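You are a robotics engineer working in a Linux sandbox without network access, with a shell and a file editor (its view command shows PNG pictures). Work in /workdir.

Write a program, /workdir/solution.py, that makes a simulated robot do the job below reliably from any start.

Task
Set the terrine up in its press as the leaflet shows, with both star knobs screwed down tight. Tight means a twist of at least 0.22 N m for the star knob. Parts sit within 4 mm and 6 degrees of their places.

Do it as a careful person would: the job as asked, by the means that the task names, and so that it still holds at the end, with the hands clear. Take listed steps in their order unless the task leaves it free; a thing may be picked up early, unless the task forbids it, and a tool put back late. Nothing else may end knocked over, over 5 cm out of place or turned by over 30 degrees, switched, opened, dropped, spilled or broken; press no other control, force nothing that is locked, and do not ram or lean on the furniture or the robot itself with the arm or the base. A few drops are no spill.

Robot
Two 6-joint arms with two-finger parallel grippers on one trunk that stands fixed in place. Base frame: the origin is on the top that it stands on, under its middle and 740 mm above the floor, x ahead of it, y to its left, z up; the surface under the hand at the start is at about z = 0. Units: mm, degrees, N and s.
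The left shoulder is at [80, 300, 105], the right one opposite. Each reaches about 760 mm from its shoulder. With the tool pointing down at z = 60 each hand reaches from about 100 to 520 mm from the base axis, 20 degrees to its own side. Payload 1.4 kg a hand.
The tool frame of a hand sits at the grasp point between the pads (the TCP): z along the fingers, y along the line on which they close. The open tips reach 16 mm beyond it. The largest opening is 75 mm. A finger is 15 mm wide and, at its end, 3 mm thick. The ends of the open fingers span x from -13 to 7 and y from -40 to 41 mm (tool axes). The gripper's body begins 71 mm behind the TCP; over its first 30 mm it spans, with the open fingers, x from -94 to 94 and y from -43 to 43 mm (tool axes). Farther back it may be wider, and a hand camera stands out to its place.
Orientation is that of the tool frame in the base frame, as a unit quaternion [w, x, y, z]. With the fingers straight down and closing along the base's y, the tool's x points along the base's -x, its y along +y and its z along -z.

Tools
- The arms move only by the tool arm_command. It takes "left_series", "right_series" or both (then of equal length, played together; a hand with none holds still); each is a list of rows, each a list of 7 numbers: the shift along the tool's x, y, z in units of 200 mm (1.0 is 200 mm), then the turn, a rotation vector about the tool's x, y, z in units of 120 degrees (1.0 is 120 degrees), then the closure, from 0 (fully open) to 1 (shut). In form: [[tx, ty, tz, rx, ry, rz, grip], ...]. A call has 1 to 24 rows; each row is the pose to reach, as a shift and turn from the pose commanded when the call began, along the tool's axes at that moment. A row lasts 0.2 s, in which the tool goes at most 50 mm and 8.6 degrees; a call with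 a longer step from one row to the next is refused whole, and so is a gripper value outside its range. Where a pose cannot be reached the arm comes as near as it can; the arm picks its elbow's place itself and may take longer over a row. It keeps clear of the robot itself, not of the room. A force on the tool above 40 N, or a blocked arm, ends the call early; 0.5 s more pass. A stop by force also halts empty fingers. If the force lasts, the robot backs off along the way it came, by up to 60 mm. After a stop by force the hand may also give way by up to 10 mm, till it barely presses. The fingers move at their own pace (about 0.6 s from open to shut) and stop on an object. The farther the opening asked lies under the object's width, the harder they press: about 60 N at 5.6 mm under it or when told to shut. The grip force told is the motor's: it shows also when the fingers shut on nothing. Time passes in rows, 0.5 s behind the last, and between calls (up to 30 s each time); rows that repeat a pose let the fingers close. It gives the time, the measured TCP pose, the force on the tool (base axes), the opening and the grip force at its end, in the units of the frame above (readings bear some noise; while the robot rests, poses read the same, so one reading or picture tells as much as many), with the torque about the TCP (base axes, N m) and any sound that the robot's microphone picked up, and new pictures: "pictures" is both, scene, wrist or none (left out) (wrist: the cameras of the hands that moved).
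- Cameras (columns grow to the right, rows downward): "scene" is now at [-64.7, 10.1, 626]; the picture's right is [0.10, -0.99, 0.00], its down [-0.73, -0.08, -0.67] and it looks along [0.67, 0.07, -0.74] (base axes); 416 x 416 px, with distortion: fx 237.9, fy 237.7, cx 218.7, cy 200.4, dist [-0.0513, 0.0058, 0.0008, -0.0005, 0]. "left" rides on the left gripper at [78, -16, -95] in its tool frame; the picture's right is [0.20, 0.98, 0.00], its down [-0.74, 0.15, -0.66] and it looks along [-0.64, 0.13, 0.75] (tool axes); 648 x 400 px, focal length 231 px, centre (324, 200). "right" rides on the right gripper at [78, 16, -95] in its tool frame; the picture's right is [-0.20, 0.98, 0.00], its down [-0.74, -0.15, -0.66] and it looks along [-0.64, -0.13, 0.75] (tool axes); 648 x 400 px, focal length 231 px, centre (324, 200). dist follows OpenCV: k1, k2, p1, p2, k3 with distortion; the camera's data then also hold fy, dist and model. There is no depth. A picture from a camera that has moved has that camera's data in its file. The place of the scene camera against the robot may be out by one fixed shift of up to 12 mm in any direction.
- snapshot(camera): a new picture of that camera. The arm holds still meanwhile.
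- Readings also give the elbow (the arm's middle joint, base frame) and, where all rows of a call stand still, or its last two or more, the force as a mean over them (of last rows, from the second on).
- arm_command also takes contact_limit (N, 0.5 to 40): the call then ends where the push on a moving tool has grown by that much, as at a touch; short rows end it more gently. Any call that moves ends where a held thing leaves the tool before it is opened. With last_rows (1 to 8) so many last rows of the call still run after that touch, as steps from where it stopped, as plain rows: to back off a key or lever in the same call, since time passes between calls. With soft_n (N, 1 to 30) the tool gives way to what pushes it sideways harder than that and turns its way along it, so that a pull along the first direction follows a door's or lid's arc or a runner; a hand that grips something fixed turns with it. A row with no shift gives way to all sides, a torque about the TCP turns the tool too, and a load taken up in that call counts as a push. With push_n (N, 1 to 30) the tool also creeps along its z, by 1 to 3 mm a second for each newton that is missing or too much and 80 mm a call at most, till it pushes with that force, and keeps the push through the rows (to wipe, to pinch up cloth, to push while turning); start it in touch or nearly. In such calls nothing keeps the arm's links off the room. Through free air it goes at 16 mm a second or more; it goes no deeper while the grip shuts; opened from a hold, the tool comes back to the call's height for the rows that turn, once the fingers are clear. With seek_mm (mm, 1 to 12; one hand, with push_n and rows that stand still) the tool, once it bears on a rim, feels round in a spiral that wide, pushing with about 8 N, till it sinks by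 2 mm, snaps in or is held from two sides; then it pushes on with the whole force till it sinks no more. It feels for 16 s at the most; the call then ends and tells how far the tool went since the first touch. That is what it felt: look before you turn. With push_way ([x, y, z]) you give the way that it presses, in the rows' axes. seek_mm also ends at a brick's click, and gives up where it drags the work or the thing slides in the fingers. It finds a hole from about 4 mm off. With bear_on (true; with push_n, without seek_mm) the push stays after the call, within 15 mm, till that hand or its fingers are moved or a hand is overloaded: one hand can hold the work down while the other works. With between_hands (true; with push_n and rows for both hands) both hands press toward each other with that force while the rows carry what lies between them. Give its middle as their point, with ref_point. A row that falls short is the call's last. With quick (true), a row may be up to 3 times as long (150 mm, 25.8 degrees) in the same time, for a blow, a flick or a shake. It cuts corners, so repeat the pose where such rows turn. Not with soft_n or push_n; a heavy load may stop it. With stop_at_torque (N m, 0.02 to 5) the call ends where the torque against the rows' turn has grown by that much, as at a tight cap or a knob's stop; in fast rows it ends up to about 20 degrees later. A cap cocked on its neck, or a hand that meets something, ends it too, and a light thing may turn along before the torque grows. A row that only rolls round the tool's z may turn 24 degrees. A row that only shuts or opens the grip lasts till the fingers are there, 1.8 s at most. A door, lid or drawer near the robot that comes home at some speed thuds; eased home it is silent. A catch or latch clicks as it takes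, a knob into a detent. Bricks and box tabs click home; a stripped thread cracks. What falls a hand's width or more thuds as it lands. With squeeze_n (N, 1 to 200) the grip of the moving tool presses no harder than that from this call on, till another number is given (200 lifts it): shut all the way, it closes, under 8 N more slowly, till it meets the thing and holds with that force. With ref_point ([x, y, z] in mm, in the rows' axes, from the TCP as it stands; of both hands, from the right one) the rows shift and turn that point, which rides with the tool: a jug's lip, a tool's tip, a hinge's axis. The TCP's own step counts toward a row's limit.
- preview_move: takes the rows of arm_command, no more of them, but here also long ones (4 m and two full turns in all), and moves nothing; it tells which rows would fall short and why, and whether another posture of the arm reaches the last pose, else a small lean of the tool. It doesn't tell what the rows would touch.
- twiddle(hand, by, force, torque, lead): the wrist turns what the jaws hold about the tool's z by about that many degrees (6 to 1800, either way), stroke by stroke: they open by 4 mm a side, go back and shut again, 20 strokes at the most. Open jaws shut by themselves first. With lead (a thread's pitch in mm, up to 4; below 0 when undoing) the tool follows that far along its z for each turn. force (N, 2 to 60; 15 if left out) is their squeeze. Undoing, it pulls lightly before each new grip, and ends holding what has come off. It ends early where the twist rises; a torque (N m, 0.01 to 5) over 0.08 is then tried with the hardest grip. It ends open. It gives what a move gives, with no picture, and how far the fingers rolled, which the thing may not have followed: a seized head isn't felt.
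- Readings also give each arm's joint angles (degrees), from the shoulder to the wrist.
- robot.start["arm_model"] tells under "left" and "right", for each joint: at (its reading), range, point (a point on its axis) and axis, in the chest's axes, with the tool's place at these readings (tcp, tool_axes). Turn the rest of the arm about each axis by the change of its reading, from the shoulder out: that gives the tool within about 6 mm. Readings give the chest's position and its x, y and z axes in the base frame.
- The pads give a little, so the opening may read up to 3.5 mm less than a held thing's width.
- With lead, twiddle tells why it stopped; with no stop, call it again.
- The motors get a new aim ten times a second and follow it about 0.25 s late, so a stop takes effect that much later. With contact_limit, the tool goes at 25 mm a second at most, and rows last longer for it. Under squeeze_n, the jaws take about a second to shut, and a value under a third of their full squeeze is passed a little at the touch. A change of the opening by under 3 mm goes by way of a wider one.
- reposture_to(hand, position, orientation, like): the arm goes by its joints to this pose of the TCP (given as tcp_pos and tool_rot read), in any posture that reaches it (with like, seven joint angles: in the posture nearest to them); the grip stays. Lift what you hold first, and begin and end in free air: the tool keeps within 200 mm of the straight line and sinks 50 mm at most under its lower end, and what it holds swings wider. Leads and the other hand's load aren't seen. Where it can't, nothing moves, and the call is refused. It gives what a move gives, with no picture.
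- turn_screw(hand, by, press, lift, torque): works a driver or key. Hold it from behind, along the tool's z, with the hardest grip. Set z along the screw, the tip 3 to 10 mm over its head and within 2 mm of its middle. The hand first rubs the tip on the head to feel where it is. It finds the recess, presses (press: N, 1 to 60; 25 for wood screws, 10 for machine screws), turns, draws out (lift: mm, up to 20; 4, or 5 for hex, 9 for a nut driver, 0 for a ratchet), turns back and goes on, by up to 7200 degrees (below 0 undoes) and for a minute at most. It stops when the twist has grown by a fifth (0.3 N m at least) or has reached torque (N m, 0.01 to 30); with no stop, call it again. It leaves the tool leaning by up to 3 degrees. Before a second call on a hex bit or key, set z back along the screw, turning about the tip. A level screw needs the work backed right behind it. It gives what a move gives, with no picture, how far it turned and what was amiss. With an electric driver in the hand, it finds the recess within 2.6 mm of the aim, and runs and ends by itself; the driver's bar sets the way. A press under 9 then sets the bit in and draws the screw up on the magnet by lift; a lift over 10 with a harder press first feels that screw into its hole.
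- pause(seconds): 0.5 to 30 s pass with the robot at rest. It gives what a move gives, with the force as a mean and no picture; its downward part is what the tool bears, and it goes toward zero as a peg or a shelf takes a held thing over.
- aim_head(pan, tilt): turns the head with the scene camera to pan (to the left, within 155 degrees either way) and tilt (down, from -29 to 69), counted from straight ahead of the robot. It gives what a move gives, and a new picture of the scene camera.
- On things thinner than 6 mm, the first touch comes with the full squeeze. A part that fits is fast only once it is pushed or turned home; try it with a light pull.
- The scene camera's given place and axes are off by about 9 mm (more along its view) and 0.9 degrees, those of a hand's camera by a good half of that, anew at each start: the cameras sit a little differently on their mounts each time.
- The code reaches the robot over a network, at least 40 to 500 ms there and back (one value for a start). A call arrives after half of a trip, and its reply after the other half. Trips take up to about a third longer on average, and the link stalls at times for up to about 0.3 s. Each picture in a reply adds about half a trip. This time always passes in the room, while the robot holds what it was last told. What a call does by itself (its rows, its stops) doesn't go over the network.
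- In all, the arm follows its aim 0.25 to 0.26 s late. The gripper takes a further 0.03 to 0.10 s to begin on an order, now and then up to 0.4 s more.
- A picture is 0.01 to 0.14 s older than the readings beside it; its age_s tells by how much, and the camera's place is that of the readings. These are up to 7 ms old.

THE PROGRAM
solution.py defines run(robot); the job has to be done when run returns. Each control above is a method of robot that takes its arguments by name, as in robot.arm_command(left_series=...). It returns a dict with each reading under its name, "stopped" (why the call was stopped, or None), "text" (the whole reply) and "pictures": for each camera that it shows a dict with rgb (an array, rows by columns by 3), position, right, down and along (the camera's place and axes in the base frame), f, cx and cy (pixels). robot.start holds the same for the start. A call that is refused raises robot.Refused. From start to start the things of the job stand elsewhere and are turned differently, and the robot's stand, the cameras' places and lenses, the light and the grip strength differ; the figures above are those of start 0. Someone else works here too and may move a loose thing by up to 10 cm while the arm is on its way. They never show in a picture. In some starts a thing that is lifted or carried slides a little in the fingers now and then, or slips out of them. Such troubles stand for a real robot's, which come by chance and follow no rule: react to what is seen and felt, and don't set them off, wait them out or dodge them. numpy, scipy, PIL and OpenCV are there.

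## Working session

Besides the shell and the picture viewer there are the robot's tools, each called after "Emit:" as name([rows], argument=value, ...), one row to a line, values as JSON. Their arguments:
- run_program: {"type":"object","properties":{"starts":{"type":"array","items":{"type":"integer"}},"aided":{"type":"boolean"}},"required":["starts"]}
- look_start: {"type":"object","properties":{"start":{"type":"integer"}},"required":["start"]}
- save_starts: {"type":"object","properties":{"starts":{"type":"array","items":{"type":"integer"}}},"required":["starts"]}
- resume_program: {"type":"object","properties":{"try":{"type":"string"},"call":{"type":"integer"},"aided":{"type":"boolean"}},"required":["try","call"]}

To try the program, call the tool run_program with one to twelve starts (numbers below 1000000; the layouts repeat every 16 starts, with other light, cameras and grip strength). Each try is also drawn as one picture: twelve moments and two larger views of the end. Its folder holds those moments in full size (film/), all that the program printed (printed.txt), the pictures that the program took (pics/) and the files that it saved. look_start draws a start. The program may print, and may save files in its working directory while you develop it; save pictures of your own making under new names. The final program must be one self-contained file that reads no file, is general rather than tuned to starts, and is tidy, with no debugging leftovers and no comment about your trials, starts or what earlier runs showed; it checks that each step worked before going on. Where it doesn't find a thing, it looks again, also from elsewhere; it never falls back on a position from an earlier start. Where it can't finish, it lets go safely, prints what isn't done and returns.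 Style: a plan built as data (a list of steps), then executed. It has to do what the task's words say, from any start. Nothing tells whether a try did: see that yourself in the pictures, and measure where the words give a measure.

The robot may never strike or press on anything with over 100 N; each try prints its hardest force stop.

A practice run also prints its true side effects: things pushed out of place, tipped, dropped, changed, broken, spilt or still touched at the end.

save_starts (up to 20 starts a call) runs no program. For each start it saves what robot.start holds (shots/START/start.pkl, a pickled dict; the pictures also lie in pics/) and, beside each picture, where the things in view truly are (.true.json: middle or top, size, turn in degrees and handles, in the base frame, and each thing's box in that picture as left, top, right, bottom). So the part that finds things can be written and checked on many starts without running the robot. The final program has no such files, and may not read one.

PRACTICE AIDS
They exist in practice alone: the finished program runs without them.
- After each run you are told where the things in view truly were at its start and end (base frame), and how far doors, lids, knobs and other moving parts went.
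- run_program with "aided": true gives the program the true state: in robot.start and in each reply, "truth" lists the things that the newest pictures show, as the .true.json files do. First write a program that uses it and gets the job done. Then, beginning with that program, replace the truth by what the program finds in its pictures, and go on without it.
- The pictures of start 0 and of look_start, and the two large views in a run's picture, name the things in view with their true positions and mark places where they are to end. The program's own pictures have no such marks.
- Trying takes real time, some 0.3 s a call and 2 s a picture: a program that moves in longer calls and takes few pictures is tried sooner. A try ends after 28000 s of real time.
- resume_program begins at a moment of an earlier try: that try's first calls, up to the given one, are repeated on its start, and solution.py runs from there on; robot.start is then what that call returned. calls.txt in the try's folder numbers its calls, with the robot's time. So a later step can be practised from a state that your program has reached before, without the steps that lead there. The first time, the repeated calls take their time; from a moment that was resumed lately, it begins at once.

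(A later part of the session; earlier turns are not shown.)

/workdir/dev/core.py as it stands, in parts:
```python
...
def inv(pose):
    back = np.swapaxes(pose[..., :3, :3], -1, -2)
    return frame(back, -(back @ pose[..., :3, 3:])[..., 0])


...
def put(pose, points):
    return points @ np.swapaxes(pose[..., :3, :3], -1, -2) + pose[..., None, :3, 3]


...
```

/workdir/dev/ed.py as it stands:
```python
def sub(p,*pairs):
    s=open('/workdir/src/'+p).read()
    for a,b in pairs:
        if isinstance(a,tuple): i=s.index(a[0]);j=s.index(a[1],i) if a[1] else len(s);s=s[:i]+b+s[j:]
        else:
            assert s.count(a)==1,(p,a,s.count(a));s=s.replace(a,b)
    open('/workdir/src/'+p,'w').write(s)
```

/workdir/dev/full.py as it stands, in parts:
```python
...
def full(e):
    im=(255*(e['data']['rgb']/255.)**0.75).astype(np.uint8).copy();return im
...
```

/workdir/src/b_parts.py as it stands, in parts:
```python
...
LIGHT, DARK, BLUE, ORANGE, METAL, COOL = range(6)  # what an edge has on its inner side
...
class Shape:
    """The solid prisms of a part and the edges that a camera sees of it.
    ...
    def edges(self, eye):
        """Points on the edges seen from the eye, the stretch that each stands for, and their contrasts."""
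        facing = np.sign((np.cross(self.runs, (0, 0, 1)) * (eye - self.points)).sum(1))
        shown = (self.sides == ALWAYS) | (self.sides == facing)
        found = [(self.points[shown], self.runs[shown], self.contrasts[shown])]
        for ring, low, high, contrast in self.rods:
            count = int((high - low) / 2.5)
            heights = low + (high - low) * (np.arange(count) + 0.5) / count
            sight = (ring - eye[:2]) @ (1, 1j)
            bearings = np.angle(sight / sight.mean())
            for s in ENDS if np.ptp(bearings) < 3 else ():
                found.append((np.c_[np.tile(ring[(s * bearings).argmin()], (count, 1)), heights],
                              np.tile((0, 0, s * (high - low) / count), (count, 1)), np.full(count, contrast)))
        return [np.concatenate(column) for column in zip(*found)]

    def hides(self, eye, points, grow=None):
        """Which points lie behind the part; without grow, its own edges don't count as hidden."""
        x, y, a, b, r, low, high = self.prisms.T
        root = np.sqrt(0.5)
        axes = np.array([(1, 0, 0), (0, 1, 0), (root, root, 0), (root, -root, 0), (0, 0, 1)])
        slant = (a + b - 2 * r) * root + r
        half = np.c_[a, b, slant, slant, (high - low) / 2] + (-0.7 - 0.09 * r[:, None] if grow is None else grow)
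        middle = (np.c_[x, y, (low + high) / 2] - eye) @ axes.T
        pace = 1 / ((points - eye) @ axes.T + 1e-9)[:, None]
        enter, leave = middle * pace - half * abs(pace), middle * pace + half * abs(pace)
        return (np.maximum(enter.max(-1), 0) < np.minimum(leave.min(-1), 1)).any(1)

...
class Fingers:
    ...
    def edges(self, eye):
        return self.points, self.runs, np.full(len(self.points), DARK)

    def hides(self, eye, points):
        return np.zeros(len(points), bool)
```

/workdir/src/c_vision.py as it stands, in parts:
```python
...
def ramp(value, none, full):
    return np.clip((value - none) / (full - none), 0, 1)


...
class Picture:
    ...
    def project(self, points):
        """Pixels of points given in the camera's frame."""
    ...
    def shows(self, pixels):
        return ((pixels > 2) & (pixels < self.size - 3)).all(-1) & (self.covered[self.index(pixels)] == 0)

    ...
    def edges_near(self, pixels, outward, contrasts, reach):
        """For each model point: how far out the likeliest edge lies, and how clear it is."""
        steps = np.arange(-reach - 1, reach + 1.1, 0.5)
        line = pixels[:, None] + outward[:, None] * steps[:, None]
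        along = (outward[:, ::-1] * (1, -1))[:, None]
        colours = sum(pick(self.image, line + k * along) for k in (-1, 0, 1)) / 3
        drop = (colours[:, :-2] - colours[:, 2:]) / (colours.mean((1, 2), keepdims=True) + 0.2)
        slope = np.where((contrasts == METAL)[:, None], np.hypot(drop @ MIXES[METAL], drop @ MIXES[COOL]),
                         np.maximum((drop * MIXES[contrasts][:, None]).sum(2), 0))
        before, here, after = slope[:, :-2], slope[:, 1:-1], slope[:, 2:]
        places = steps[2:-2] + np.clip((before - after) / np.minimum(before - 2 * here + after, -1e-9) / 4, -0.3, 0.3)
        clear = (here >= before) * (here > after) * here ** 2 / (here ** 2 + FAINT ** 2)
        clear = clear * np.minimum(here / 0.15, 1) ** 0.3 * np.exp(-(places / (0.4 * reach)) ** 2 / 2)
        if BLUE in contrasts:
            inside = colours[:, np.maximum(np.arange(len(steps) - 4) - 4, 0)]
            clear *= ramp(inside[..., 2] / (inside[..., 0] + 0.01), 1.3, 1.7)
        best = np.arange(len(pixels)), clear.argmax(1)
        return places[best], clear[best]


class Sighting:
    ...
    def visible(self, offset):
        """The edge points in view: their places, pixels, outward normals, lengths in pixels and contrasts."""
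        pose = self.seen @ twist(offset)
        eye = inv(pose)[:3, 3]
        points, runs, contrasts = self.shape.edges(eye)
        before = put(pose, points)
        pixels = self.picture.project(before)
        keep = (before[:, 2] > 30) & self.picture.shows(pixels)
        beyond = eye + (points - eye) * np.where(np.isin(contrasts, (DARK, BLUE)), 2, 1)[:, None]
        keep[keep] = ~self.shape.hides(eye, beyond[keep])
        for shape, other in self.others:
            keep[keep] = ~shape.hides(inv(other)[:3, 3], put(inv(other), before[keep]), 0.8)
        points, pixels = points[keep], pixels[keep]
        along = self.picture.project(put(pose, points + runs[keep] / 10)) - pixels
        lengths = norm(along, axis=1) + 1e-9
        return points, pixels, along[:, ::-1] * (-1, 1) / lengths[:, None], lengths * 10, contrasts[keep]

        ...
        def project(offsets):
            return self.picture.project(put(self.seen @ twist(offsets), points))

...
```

```bash
cd /workdir; for s in 60 61 62 63 64 65 66 67 68 69 70 71; do echo -n "$s: "; grep -B1 "obs.* bar\*" runs/020_start$s/say.txt | grep "press" | head -3 | sed -E 's/.*press (OK|none|FAIL) (s[0-9.]+ l[0-9]+|None) (\[[^]]*\]|None).*/\1 \2 \3 |/' | tr '\n' ' '; echo; done; awk '/CHOOSE plate/{f=1} /CHOOSE block/{f=0} f' runs/020_start65/say.txt | cut -c1-220 | head -70
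```

```text
60: OK s0.90 l398 [-0.   1.3 -0.6  0.2  0.   0.2] | OK s0.90 l405 [-0.2  0.3 -0.3  0.1  0.   0.1] | 
61: OK s0.96 l176 [-0.1 -1.2  0.2 -0.2 -0.  -0.1] | OK s0.96 l181 [-0.4 -0.5 -0.1 -0.   0.1 -0.1] | 
62: OK s0.84 l156 [ 0.5  1.1  0.1  0.1 -0.   0.2] | OK s0.86 l157 [ 0.1 -0.7  0.2 -0.1 -0.  -0.1] | 
63: OK s0.98 l181 [ 0.   0.7 -0.   0.1 -0.   0.1] | OK s0.95 l187 [-0.1 -0.4  0.1 -0.   0.  -0. ] | 
64: OK s0.80 l149 [ 0.  -0.7 -0.2 -0.1  0.  -0. ] | OK s0.78 l153 [-0.6  1.3 -0.   0.1  0.   0.1] | 
65: OK s0.96 l204 [-0.1 -0.1 -0.  -0.   0.   0. ] | OK s0.95 l364 [ 0.3  0.1  0.2  0.  -0.1 -0. ] | 
66: OK s0.95 l160 [-0.  -0.5 -0.1 -0.1 -0.   0. ] | OK s0.98 l168 [ 0.4 -0.6  0.3 -0.1 -0.1  0. ] | 
67: OK s0.89 l388 [ 0.6  0.1  0.3  0.  -0.1 -0. ] | OK s0.89 l382 [ 0.2 -0.3 -0.  -0.  -0.1  0. ] | 
68: OK s0.95 l163 [-0.2 -1.  -0.1 -0.1  0.  -0. ] | OK s0.95 l167 [-0.1 -0.2 -0.  -0.   0.  -0. ] | 
69: OK s0.84 l401 [ 4.7  0.7  1.   0.  -0.5  0.1] | OK s0.96 l408 [ 0.3  0.   0.1 -0.  -0.   0. ] | 
70: OK s0.56 l175 [ 1.1  0.3 -0.5  0.1 -0.2  0. ] | 
71: OK s0.68 l122 [-1.1 -9.2  2.  -1.   0.4  0. ] | OK s0.66 l128 [-0.2 -5.4  1.1 -0.6  0.2  0.1] | OK s0.68 l125 [-0.1 -5.2  0.8 -0.6  0.2  0.1] | 
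[98] CHOOSE plate 27.54 ('right', (-7, 0, 14, 0), array([ -46.6,   -0. , -173.9])) 0.0s
[101]    obs right plate none s0.59 l918 [2.9 3.3 1.3 0.3 0.3 0.3] wide s0.59 at [ 570.8 -529.2   18. ] err [-0.2 -3.2  0. ] yaw -0.7 tilt 0
[101] PRINT To place the plate: the plate is not where it was thought to be.
[108]    obs head press OK s0.71 l244 [-0.2  0.3 -0.  -0.  -0.   0.1] at [ 458.3 -222.9   66.8] err [-0.7 -2.9 -0.2] yaw -0.4 tilt 0
[108]    obs head press OK s0.74 l191 [ 0.2 -0.   0.   0.  -0.   0. ] at [ 458.4 -222.9   66.8] err [-0.6 -2.9 -0.2] yaw -0.4 tilt 0
[108]    obs head press OK s0.67 l254 [-0.   0.2  0.  -0.  -0.   0. ] at [ 458.6 -222.9   66.9] err [-0.4 -2.9 -0.1] yaw -0.4 tilt 0
[108] ADOPT plate 1.27 (array([ 570.8, -529.2,   -0. ]), -173, 0) 1.39[ 571 -529    0] 1.38[ 570 -529    0] 1.03[ 457 -232   60] 0.95[ 458 -224   60] 0.93[ 464 -229   62]
[108]    obs head plate OK s0.57 l233 [ 0.5 -0.1 -0.1  0.  -0.   0.6] at [ 570.3 -529.1   18. ] err [-0.7 -3.1 -0. ] yaw -0.6 tilt 0
[108]    obs head plate none None None at [ 570.3 -529.1   18. ] err [-0.7 -3.1 -0. ] yaw -0.6 tilt 0
[108]    obs head plate OK s0.59 l202 [-0.1 -0.   0.   0.  -0.  -0. ] at [ 570.5 -529.1   18. ] err [-0.5 -3.1 -0. ] yaw -0.6 tilt 0
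[108] ADOPT block 1.27 (array([ 205.8, -268.6,   -0. ]), 180, 0) 1.73[ 206 -269    0] 1.62[ 206 -269    0] 1.61[ 206 -269    0] 1.61[ 206 -269    0] 1.61[ 205 -269    0]
[108]    obs head block OK s0.96 l37 [ 0.2 -0.  -0.   0.   0.   0. ] at [ 205.5 -268.6   20. ] err [ 0.5 -1.6 -0. ] yaw 7.0 tilt 0
[108]    obs head block OK s0.96 l50 [-0.1  0.  -0.   0.   0.   0. ] at [ 205.7 -268.6   20. ] err [ 0.7 -1.6 -0. ] yaw 7.0 tilt 0
[108]    obs head block OK s0.96 l34 [-0. -0. -0.  0.  0. -0.] at [ 205.7 -268.6   20. ] err [ 0.7 -1.6 -0. ] yaw 7.0 tilt 0
[108] ADOPT block 1.27 (array([ 387.7, -558.7,   -0. ]), 179, 0) 1.60[ 388 -559    0] 1.60[ 388 -559    0] 1.55[ 388 -559    0] 1.41[ 388 -559    0] 0.86[408 458   0]
[108]    obs head block OK s0.95 l36 [ 0. -0. -0. -0.  0. -0.] at [ 387.6 -558.7   20. ] err [-2.4 -2.7 -0. ] yaw 3.4 tilt 0
[108]    obs head block none None None at [ 387.6 -558.7   20. ] err [-2.4 -2.7 -0. ] yaw 3.4 tilt 0
[108]    obs head block OK s0.95 l29 [-0. -0. -0.  0.  0.  0.] at [ 387.6 -558.7   20. ] err [-2.4 -2.7 -0. ] yaw 3.4 tilt 0
[108] ADOPT bar 1.27 (array([ 314.6, -231. ,   -0. ]), -87, 0) 1.72[ 315 -231    0] 1.69[ 314 -231    0] 1.58[ 315 -232    0] 1.55[ 315 -232    0] 1.55[ 315 -231    0]
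[108]    obs head bar OK s0.87 l193 [-0.2 -0.2 -0.1  0.   0.  -0.1] at [ 314.4 -230.8    6. ] err [-0.6 -1.8 -0. ] yaw -0.8 tilt 0
[108]    obs head bar OK s0.92 l191 [ 0.3  0.1  0.  -0.  -0.   0.1] at [ 314.5 -231.2    6. ] err [-0.5 -2.2 -0. ] yaw -0.7 tilt 0
[108]    obs head bar OK s0.89 l185 [-0.1  0.  -0.   0.   0.   0. ] at [ 314.6 -231.1    6. ] err [-0.4 -2.1 -0. ] yaw -0.7 tilt 0
[108] ADOPT knob 1.27 (array([ 282.6, -567.2,    0. ]), 158, 0) 1.65[ 283 -567    0] 1.65[ 366 -437    0] 1.63[ 283 -568    0] 1.61[ 367 -437    0] 1.49[ 367 -437    0]
[108]    obs head knob OK s0.81 l68 [-0.2  0.1  0.  -0.  -0.  -0.3] at [ 282.7 -567.4   11.9] err [-2.3 -1.4 -0.1] yaw 1.7 tilt 0
[108]    obs head knob none None None at [ 282.7 -567.4   11.9] err [-2.3 -1.4 -0.1] yaw 1.7 tilt 0
[108]    obs head knob OK s0.80 l52 [-0.1  0.   0.  -0.   0.  -0.1] at [ 282.8 -567.4   11.9] err [-2.2 -1.4 -0.1] yaw 1.5 tilt 0
[108] ADOPT knob 1.27 (array([ 366.3, -437.4,    0. ]), 164, 0) 1.65[ 366 -437    0] 1.60[ 367 -437    0] 1.49[ 367 -437    0] 1.47[ 367 -438    0] 0.88[  7 -16   0]
[108]    obs head knob OK s0.83 l60 [-0.2  0.1  0.  -0.  -0.  -0.2] at [ 366.5 -437.5   11.9] err [-1.5 -2.5 -0.1] yaw 1.9 tilt 0
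[108]    obs head knob none None None at [ 366.5 -437.5   11.9] err [-1.5 -2.5 -0.1] yaw 1.9 tilt 0
[108]    obs head knob OK s0.81 l52 [-0.2 -0.   0.   0.   0.  -0.1] at [ 366.7 -437.5   11.9] err [-1.3 -2.5 -0.1] yaw 1.8 tilt 0
[108] CHOOSE plate 33.73 ('right', (-7, 0, 14, 0), array([ -46.6,   -0. , -173.9])) 0.0s
[112]    obs right plate OK s0.61 l980 [1.8 3.8 1.4 0.3 0.4 0.3] wide s0.61 at [ 569.6 -529.8   18. ] err [-1.4 -3.8 -0. ] yaw -0.2 tilt 0
[114]    obs right plate OK s0.63 l1062 [-1.7 -1.7  0.4  0.1  0.2  0.2] wide s0.63 at [ 569.5 -529.1   18. ] err [-1.5 -3.1 -0. ] yaw -0.1 tilt 0
[121]    obs right plate* OK s0.18 l1077 [-0.5  0.8 -0.9  0.4 -0.5  0.3] wide s0.61 [ -1.5  -0.  -19.3   0.2   0.1   0.1] wide s0.61 [ -1.5  -0.  -19.2   0.1   0.1   0.1] wide s0.38 [ -2.7   0.3 -11.5   0.6   6.6  -0.3] 
[124]    obs right press OK s0.70 l142 [ 1.2  0.3  0.8  0.1 -0.2 -0. ] wide s0.72 at [ 458.8 -223.1   66.9] err [-0.2 -3.1 -0.1] yaw -0.4 tilt 0
[124]    obs right mould OK s0.81 l155 [-0.3 -0.6 -0.2  0.1 -0.  -0.2] wide s0.82 at [ 459.9 -223.2   45.2] err [ 0.9 -5.2  0.2] yaw -0.5 tilt 0
[124]    obs right plate* OK s0.56 l999 [ 0.1 -0.1 -0.1 -0.2 -0.2  0. ] wide s0.56 wide s0.56 wide s0.56 at [ 457.6 -221.4  106.8] err [-0.4 -3.4 -0.2] yaw -0.2 tilt 1
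[124] PRINT To place the plate: the plate has slid in the fingers.
[126]       mv free_hands.withdraw.glide [-2.3 -1.1 54.1  3.4  0.8  0.3] F [0.0, 0.6, -2.0] w 12.9
[127]    obs right plate* OK s0.53 l998 [-0.  0. -0.  0. -0. -0.] wide s0.53 wide s0.53 wide s0.53 at [ 456.9 -221.4  132.1] err [ 0.9 -2.4  0.1] yaw -0.3 tilt 3
[130]    obs right plate* OK s0.58 l998 [ 0.   0.1  0.   0.2 -0.  -0. ] wide s0.58 wide s0.58 wide s0.58 at [361.4 -31.3  32.8] err [-0.6 -2.3 -0.2] yaw -0.4 tilt 1
[131]       mv put_loads_down.set_down.glide [-0.9  0.3  2.9  0.1  0.3  0.1] F [0.4, 0.5, 0.4] w 12.9
[132]       mv put_loads_down.set_down.glide [ 0.  -0.2 -1.1 -0.   0.   0.2] F [-0.2, -0.1, 3.0] w 12.9
[133]       mv set_down.release.relax [ 0.6 -0.4 -0.6  0.1 -0.1  0. ] F [1.3, 1.4, 0.7] w 12.9
[136]    obs right plate OK s0.54 l966 [-0.9 -0.3 -0.3  0.1  0.2  0. ] wide s0.54 at [360.9 -29.9  18. ] err [-0.1 -1.9 -0. ] yaw 0.0 tilt 0
[140]    obs right fingers* OK s0.78 l914 [11.2 -2.6 -4.5  0.   0.4  0.3] at [ 338.6 -145.9  172.4]
[141]    obs right press OK s0.67 l827 [-3.9  8.1 10.4  2.8 -0.4 -0.5] at [ 458.3 -223.3   66.9] err [-0.7 -3.3 -0.1] yaw -0.3 tilt 0
[143]    obs right press OK s0.67 l825 [-3.9  8.1 10.4  2.8 -0.4 -0.5] at [ 458.3 -223.3   66.9] err [-0.7 -3.3 -0.1] yaw -0.3 tilt 0
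[143]    obs right press OK s0.75 l834 [ 5.4 -0.5  3.   0.9 -0.8  0. ] at [ 457.3 -224.1   66.9] err [-1.7 -4.1 -0.1] yaw -0.6 tilt 0
[143]    obs right press OK s0.75 l831 [10.1  0.4  5.2  1.3 -2.2  0. ] at [ 458.2 -223.8   66.9] err [-0.8 -3.8 -0.1] yaw -0.7 tilt 0
[143]    obs right press OK s0.67 l814 [-8.9  3.3  2.1  1.6  0.1 -0.8] at [ 457.3 -224.    66.9] err [-1.7 -4.  -0.1] yaw -0.6 tilt 0
[146]    obs right press OK s0.67 l827 [-3.9  8.1 10.4  2.8 -0.4 -0.5] at [ 458.3 -223.3   66.9] err [-0.7 -3.3 -0.1] yaw -0.3 tilt 0
[146]    obs right press OK s0.75 l834 [ 5.4 -0.5  3.   0.9 -0.8  0. ] at [ 457.3 -224.1   66.9] err [-1.7 -4.1 -0.1] yaw -0.6 tilt 0
[146]    obs right press OK s0.79 l693 [-4.4  4.   1.8  0.3  0.4  0.5] at [ 457.6 -223.8   66.9] err [-1.4 -3.8 -0.1] yaw -0.3 tilt 0
[146]    obs right press OK s0.75 l831 [10.1  0.4  5.3  1.3 -2.2  0. ] at [ 458.2 -223.8   66.9] err [-0.8 -3.8 -0.1] yaw -0.7 tilt 0
[146]    obs right press OK s0.79 l693 [-6.4 10.   3.8  1.1  0.1 -0.3] at [ 457.5 -224.    66.9] err [-1.5 -4.  -0.1] yaw -0.0 tilt 0
[146]    obs right press OK s0.68 l805 [ 2.  -0.9 -1.1 -0.7 -0.3 -0.2] at [ 457.6 -223.9   66.9] err [-1.4 -3.9 -0.1] yaw -0.3 tilt 0
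[146]    obs right press OK s0.79 l695 [ 3.6  8.3  7.6  1.4 -1.8 -0.1] at [ 458.8 -222.9   66.9] err [-0.2 -2.9 -0.1] yaw -0.6 tilt 0
[146]    obs right press OK s0.68 l830 [ 0.7 -3.8 -0.4  0.4 -0.1 -0.5] at [ 458.3 -223.4   66.9] err [-0.7 -3.4 -0.1] yaw -0.2 tilt 0
[146]    obs right press OK s0.73 l831 [ 4.4 -2.  -0.   0.1 -0.4 -0.1] at [ 457.7 -223.9   66.9] err [-1.3 -3.9 -0.1] yaw -0.1 tilt 0
[149]    obs right press OK s0.67 l826 [-3.9  8.2 10.3  2.8 -0.4 -0.5] at [ 458.3 -223.3   66.9] err [-0.7 -3.3 -0.1] yaw -0.3 tilt 0
[149]    obs right press OK s0.75 l834 [ 5.4 -0.5  3.1  0.9 -0.8  0. ] at [ 457.3 -224.1   66.9] err [-1.7 -4.1 -0.1] yaw -0.6 tilt 0
[149]    obs right press OK s0.79 l693 [-4.4  4.   1.8  0.3  0.4  0.5] at [ 457.6 -223.8   66.9] err [-1.4 -3.8 -0.1] yaw -0.3 tilt 0
[149]    obs right press OK s0.64 l612 [-2.5  0.2  0.1  0.   0.1 -0.1] at [ 457.3 -223.9   66.9] err [-1.7 -3.9 -0.1] yaw -0.4 tilt 0
[149]    obs right press OK s0.75 l831 [10.1  0.5  5.2  1.4 -2.2  0. ] at [ 458.2 -223.8   66.9] err [-0.8 -3.8 -0.1] yaw -0.7 tilt 0
[149]    obs right press OK s0.79 l693 [-6.4 10.   3.9  1.1  0.1 -0.3] at [ 457.5 -223.9   66.9] err [-1.5 -3.9 -0.1] yaw -0.0 tilt 0
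[149]    obs right press OK s0.64 l613 [-1.4 -0.5 -0.2 -0.6 -0.4 -0.2] at [ 457.2 -224.    66.9] err [-1.8 -4.  -0.1] yaw -0.4 tilt 0
[149]    obs right press OK s0.68 l808 [ 3.1 -1.1 -0.4 -0.3 -0.2 -0.2] at [ 457.3 -223.9   66.9] err [-1.7 -3.9 -0.1] yaw -0.5 tilt 0
[149]    obs right press OK s0.79 l695 [ 3.5  8.3  7.6  1.4 -1.8 -0.1] at [ 458.7 -222.9   66.9] err [-0.3 -2.9 -0.1] yaw -0.6 tilt 0
[149]    obs right press OK s0.63 l613 [-4.7 -4.5 -1.1  0.9  0.7 -0.3] at [ 457.6 -223.8   66.9] err [-1.4 -3.8 -0.1] yaw -0.3 tilt 0
```

```bash
cd /workdir; grep -H "obs.*\*.*wide s[0-9.]* \[" runs/01[5-8]_*/say.txt | sed -E 's/runs\/(...)_start([0-9]+)\/say.txt:/\1 \2 /; s/ +/ /g; s/obs (left|right)//' | cut -c1-210 | head -50; grep -c "\* OK" runs/01[5-8]_*/say.txt | awk -F: '{s+=$2} END{print s}'; grep -h "\* \(none\|FAIL\)" runs/01[5-8]_*/say.txt runs/020*/say.txt | cut -c1-200 | head -20
```

```text
015 16 [162]  bar* OK s0.55 l407 [-0.5 -0.1 -1. -0.1 0.7 0. ] wide s0.69 [ 0.1 -0.8 -1.1 -0.5 -1.7 -0.9] at [381.7 17. 152.1] err [-0.3 1. 1.1] yaw -0.3 tilt 1
015 17 [155]  block* OK s0.61 l72 [-0.2 0.1 -0. 0.1 0.2 -0. ] wide s0.85 [ 1.2 -7.7 2.7 -11.3 -1.6 -0. ] at [ 476.8 -266. 105. ] err [-0.2 -3. 2. ] yaw -1.0 tilt 0
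015 17 [163]  block* OK s0.48 l87 [ 0.1 -1.6 -0.6 -3.3 -0.1 -0.2] wide s0.78 [ 1.9 -7. 4. -5.7 -1.7 -0.1] at [ 477.6 -269.9 107.4] err [ 0.6 -8.9 5.4] yaw -0.8 tilt 12
015 17 [171]  block* OK s0.47 l95 [0.1 0. 0.5 0.7 0. 0. ] wide s0.73 [ 2.4 -11.8 6.8 -6.9 -1.2 -0.1] at [ 477.3 -271.9 110.2] err [ 4.3 -17.9 11.2] yaw -1.2 tilt 17
015 17 [183]  block* OK s0.56 l118 [-0.5 -1.6 0.4 -0.7 0.8 -0.2] wide s0.69 [-1.1 -2.8 1.6 0.7 2.6 -1. ] at [ 478.8 -272.6 107.9] err [ 4.8 -22.6 9.9] yaw -2.8 tilt 24
015 17 [195]  block* OK s0.39 l125 [-0.1 -1. 0.5 -0.2 0.3 -0.1] wide s0.67 [-2.3 -1. 0.8 1.8 4.2 -1.6] at [ 479.7 -272. 109.3] err [ 3.7 -24. 11.3] yaw -4.2 tilt 22
015 17 [207]  block* FAIL s0.36 l125 [ 0.1 -0.4 0.5 -0.4 0.2 0. ] wide s0.48 [-2.8 -0.4 0.7 2. 4.7 -1.8] at [ 481.5 -270.1 110.4] err [ 3.5 -24.1 12.4] yaw -4.7 tilt 20
015 17 [246]  block* FAIL s0.26 l120 [-0. -0.1 0.4 -0.2 0.2 0. ] wide s0.45 [-4.7 14.2 -2.6 16.2 4.9 1. ] at [ 482.3 -269.4 182.3] err [ 4.3 -23.4 12.3] yaw -4.6 tilt 20
015 20 [128]  plate* OK s0.45 l879 [-0.7 0.4 -2.8 0.7 2.4 -0.4] wide s0.69 [ 0.4 0.4 -9.2 0.9 -2.9 -0.3] at [396.6 -68.1 98.4] err [ 0.6 -1.1 0.4] yaw 0.4 tilt 4
015 21 [42]  tray* OK s0.51 l1307 [-0.4 1.1 3.6 1.7 -0.3 -0.3] wide s0.76 [-6.8 -0. 5.4 -0.1 -0.2 -0.1] at [475.6 334.4 34.4] err [-2.4 -3.6 0.4] yaw 0.1 tilt 1
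015 21 [159]  tray* OK s0.57 l1283 [-1. 0.8 3.5 1.4 -0.1 -0.3] wide s0.83 [-7.4 -0.7 5.9 -0.9 0.1 -0.2] at [305.7 207. 33.5] err [-3.3 3. -0.5] yaw 0.3 tilt 1
015 21 [387]  tray* OK s0.53 l1336 [ 1.4 -1.6 4. -1.1 -0.8 0.4] wide s0.76 [ 7.9 -0.8 4.8 -0.8 -0.5 0.1] at [365.3 190.6 31.8] err [-0.7 17.6 0.8] yaw 0.9 tilt 1
015 21 [501]  tray* OK s0.52 l1399 [ 3.1 -1.1 2.6 -1.3 -1. -0. ] wide s0.69 [ 8.2 0.2 4.3 0.2 -0.9 -0.1] at [308.1 167.2 33.7] err [-1.9 3.2 0.7] yaw 0.1 tilt 1
015 21 [621]  tray* OK s0.53 l1297 [ 1.4 -1. 3.5 -1.6 0.3 -0.1] wide s0.78 [ 7.3 0.4 5.5 0.5 0.2 -0. ] at [336. 171. 32.1] err [-3. 7. -0.9] yaw 1.0 tilt 1
015 21 [735]  tray* OK s0.53 l1326 [-3.4 1.1 3.7 1.5 -0.5 -0.2] wide s0.75 [-9.9 0.2 5.1 0.1 -0.4 -0.2] at [338.6 202.4 31.5] err [-3.4 5.4 -0.5] yaw 0.4 tilt 1
015 21 [831]  tray* OK s0.54 l1319 [-0.1 1.5 4.1 1.2 0.4 0.2] wide s0.77 [-8.1 1. 4.6 1.1 0.2 -0.1] at [337. 189.1 25.5] err [-3. 17.1 -0.5] yaw 0.8 tilt 0
015 22 [55]  mould* OK s0.24 l393 [ 0.8 -0. 0. 0.2 -0.5 0.2] wide s0.86 [ 5.2 0.2 -3.9 0.6 -8.4 0.5] at [407.1 134.1 91.2] err [-2.9 -1.9 -0.8] yaw -1.1 tilt 15
015 23 [30]  tray* OK s0.21 l1173 [ 0.3 0.9 -0.8 -0.2 0.7 0.1] wide s0.61 [ 0.1 0.4 -6.6 0.3 0.3 -0.1] at [454.2 22.5 36.5] err [-1.8 4.5 -0.5] yaw 0.4 tilt 0
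015 27 [63]  mould* OK s0.48 l636 [ 1.8 0.1 0.3 0. -2.6 0.2] wide s0.77 [ 0.3 0. -7.1 0.1 -0.3 0.3] at [324.5 -59.6 66.5] err [ 0.5 -0.6 1.5] yaw 0.6 tilt 1
015 29 [116]  plate* OK s0.54 l992 [ 1.4 0.7 0.9 0.8 -0.7 -0.2] wide s0.78 [-0.7 -0.5 -4.4 -0.6 0.1 -0. ] at [ 382.4 -184.3 94.2] err [-1.6 -2.3 1.2] yaw -0.6 tilt 0
015 31 [106]  plate* OK s0.36 l1158 [-0.1 1.7 -4.3 0.6 0.2 0.1] wide s0.59 [-0.2 0.7 -6.8 0.5 0.3 -0. ] at [ 389.1 -157.7 98.3] err [ 0.1 -0.7 -0.7] yaw -0.6 tilt 1
018 48 [227]  plate* OK s0.06 l1036 [ 0.1 -0.2 0.8 0.1 -0.1 -0.1] wide s0.56 [-0. -0.1 -5. 0.2 0.1 0.1] at [391. 27.1 121.1] err [1. 1.1 0.1] yaw -0.1 tilt 1
018 52 [177]  bar* OK s0.59 l471 [-1.7 0. -0.4 -0.2 5. -0.4] wide s0.83 [-2.7 0.3 -0.1 0.2 7.1 0.2] at [394.4 -63. 154.5] err [ 3.4 1. -0.5] yaw 0.9 tilt 7
018 53 [72]  mould* OK s0.34 l520 [ 0.6 -1.6 -2.4 -2.1 2.9 -0.3] wide s0.86 [ 0.7 -3. -13. -3.5 -1.1 0.7] at [664.2 434.6 54.3] err [ 6.2 -4.4 3.3] yaw -0.2 tilt 21
018 53 [89]  mould* OK s0.49 l713 [ 2.2 -0.7 -1.6 1. 0.2 -0.1] wide s0.84 [ 1.9 -2.2 -28.2 -2.7 -0.8 -0.1] at [416.7 391.3 31.8] err [ 2.7 -1.7 1.8] yaw -0.0 tilt 0
018 55 [207]  plate* OK s0.17 l977 [-0.5 -1.9 1.7 -0.8 0.9 -0.2] wide s0.66 [ -0.3 -2.6 -12. 3. 0.3 -0.2] at [ 359.9 -118. 28.5] err [-2.1 4. 4.5] yaw -0.7 tilt 0
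018 56 [261]  bar* OK s0.38 l440 [-0.2 -0.2 -0.4 -0. 0.3 -0. ] wide s0.69 [-4.9 -0.3 2.2 -0. 12.3 0.4] at [422.2 89.7 179.8] err [ 71.2 -26.3 -8.2] yaw 0.0 tilt 7
018 57 [205]  bar* OK s0.41 l458 [-0. -0.6 -0.6 -0.1 1.7 0.2] wide s0.53 [-2.3 0.1 0.7 0.2 6.8 0.6] at [299.5 115.6 153.5] err [ 1.5 5.6 -0.5] yaw -1.5 tilt 25
018 57 [208]  bar* none s0.39 l449 [-0.3 -0.1 -0.6 -0.1 2.1 0. ] wide s0.51 [-2.3 0.5 2.2 0.5 6.2 0.3] at [299.8 121.1 148. ] err [ 0.8 5.1 -1. ] yaw -1.1 tilt 26
846
[207]    obs right block* FAIL s0.36 l125 [ 0.1 -0.4  0.5 -0.4  0.2  0. ] wide s0.48 [-2.8 -0.4  0.7  2.   4.7 -1.8] at [ 481.5 -270.1  110.4] err [  3.5 -24.1  12.4] yaw -4.7 tilt 20
[219]    obs right block* FAIL s0.35 l124 [-0.  -0.1  0.4 -0.1  0.2  0. ] wide s0.37 at [ 481.8 -269.9  110.5] err [  2.8 -23.9  12.5] yaw -4.8 tilt 20
[231]    obs right block* FAIL s0.33 l120 [-0.1 -0.1  0.3 -0.4  0.2  0. ] wide s0.38 at [ 481.9 -269.7  110.6] err [  3.9 -23.7  12.6] yaw -4.7 tilt 20
[242]    obs right block* FAIL s0.40 l120 [-0.  -0.1  0.4  0.   0.1 -0. ] wide s0.42 at [ 482.6 -269.2  134.2] err [  4.6 -23.2  13.2] yaw -4.7 tilt 20
[244]    obs right block* FAIL s0.31 l130 [ 0.2 -2.2  1.3 -0.4  0.2 -0.3] wide s0.38 at [ 482.6 -268.9  158. ] err [  3.6 -22.9  13. ] yaw -4.7 tilt 20
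[246]    obs right block* FAIL s0.26 l120 [-0.  -0.1  0.4 -0.2  0.2  0. ] wide s0.45 [-4.7 14.2 -2.6 16.2  4.9  1. ] at [ 482.3 -269.4  182.3] err [  4.3 -23.4  12.3] yaw -4.6 tilt 20
[248]    obs right block* FAIL s0.30 l120 [0.  0.2 0.4 0.3 0.2 0.2] wide s0.30 at [ 481.5 -269.8  206.6] err [  4.5 -23.8  13.6] yaw -4.6 tilt 21
[250]    obs right block* FAIL s0.38 l129 [ 0.3 -1.5  1.  -0.6 -0.1 -0.1] wide s0.38 at [ 480.2 -269.9  229.8] err [  3.2 -23.9  13.8] yaw -5.5 tilt 22
[252]    obs right block* FAIL s0.35 l123 [-0.3 -0.   0.3  0.1  0.5 -0.1] wide s0.40 at [ 478.8 -269.7  252.7] err [  2.8 -24.7  12.7] yaw -5.6 tilt 25
[254]    obs right block* FAIL s0.31 l122 [-0.4  0.8  0.   0.1  0.5  0.1] wide s0.32 at [ 478.1 -269.5  276. ] err [  2.1 -24.5  13. ] yaw -5.6 tilt 27
[96]    obs right plate* FAIL s0.38 l1081 [ 0.  -0.   0.1  0.5 -0.   0. ] wide s0.38 at [454.2  20.5 105.3] err [-3.8  1.5  0.3] yaw -0.7 tilt 1
[99]    obs right plate* FAIL s0.40 l1082 [ 0.   0.2  0.1  0.9 -0.1 -0. ] wide s0.40 at [453.1  20.6  97.6] err [-3.9  1.6  0.6] yaw -0.6 tilt 1
[208]    obs left bar* none s0.39 l449 [-0.3 -0.1 -0.6 -0.1  2.1  0. ] wide s0.51 [-2.3  0.5  2.2  0.5  6.2  0.3] at [299.8 121.1 148. ] err [ 0.8  5.1 -1. ] yaw -1.1 tilt 26
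```

```bash
cd /workdir; cat dev/ed.py; cp -r src old/src_020; cat > /tmp/e.py <<'E'
from ed import sub
sub('b_parts.py',
('''        return [np.concatenate(column) for column in zip(*found)]

    def hides(self, eye, points, grow=None):
        """Which points lie behind the part; without grow, its own edges don't count as hidden."""''',
'''        points, runs, contrasts = map(np.concatenate, zip(*found))
        outline_only = np.isin(contrasts, (DARK, BLUE))[:, None]
        shown = ~self.hides(eye, points + (points - eye) * outline_only, -0.7 - 0.09 * self.prisms[:, 4:5])
        return points[shown], runs[shown], contrasts[shown]

    def hides(self, eye, points, grow=0.8):
        """Which points lie behind the part, when it is grown by so much."""'''),
('(high - low) / 2] + (-0.7 - 0.09 * r[:, None] if grow is None else grow)','(high - low) / 2] + grow'),
('''        return self.points, self.runs, np.full(len(self.points), DARK)

    def hides(self, eye, points):
        return np.zeros(len(points), bool)
''','''        return self.points, self.runs, np.full(len(self.points), DARK)


def in_sight(eye, points, solids):
    """Which points none of the solids, each a shape and its pose, hides from the eye."""
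    shown = np.ones(len(points), bool)
    for shape, pose in solids:
        shown[shown] = ~shape.hides(put(inv(pose), eye[None])[0], put(inv(pose), points[shown]))
    return shown


class Stack:
    """Solids that rest on each other, to be fitted like one Shape."""

    def __init__(self, solids):
        self.solids = solids

    def edges(self, eye):
        found = []
        for i, (shape, pose) in enumerate(self.solids):
            points, runs, contrasts = shape.edges(put(inv(pose), eye[None])[0])
            points, runs = put(pose, points), runs @ pose[:3, :3].T
            shown = in_sight(eye, points, self.solids[:i] + self.solids[i + 1:])
            found.append((points[shown], runs[shown], contrasts[shown]))
        return map(np.concatenate, zip(*found))
'''))
sub('c_vision.py',
('''        if BLUE in contrasts:
            inside = colours[:, np.maximum(np.arange(len(steps) - 4) - 4, 0)]
            clear *= ramp(inside[..., 2] / (inside[..., 0] + 0.01), 1.3, 1.7)
''','''        inside = colours[contrasts == BLUE][:, np.maximum(np.arange(len(steps) - 4) - 4, 0)]
        clear[contrasts == BLUE] *= ramp(inside[..., 2] / (inside[..., 0] + 0.01), 1.3, 1.7)
'''),
(('''        eye = inv(pose)[:3, 3]
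        points, runs, contrasts = self.shape.edges(eye)''','''        points, pixels = points[keep], pixels[keep]'''),
'''        points, runs, contrasts = self.shape.edges(inv(pose)[:3, 3])
        before = put(pose, points)
        pixels = self.picture.project(before)
        keep = (before[:, 2] > 30) & self.picture.shows(pixels)
        keep[keep] = in_sight(np.zeros(3), before[keep], self.others)
'''))
E
./py /tmp/e.py; sed -n '/def visible/,/def guesses/p' src/c_vision.py
```

```text
def sub(p,*pairs):
    s=open('/workdir/src/'+p).read()
    for a,b in pairs:
        if isinstance(a,tuple): i=s.index(a[0]);j=s.index(a[1],i) if a[1] else len(s);s=s[:i]+b+s[j:]
        else:
            assert s.count(a)==1,(p,a,s.count(a));s=s.replace(a,b)
    open('/workdir/src/'+p,'w').write(s)
    def visible(self, offset):
        """The edge points in view: their places, pixels, outward normals, lengths in pixels and contrasts."""
        pose = self.seen @ twist(offset)
        points, runs, contrasts = self.shape.edges(inv(pose)[:3, 3])
        before = put(pose, points)
        pixels = self.picture.project(before)
        keep = (before[:, 2] > 30) & self.picture.shows(pixels)
        keep[keep] = in_sight(np.zeros(3), before[keep], self.others)
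        points, pixels = points[keep], pixels[keep]
        along = self.picture.project(put(pose, points + runs[keep] / 10)) - pixels
        lengths = norm(along, axis=1) + 1e-9
        return points, pixels, along[:, ::-1] * (-1, 1) / lengths[:, None], lengths * 10, contrasts[keep]

    def guesses(self):
```

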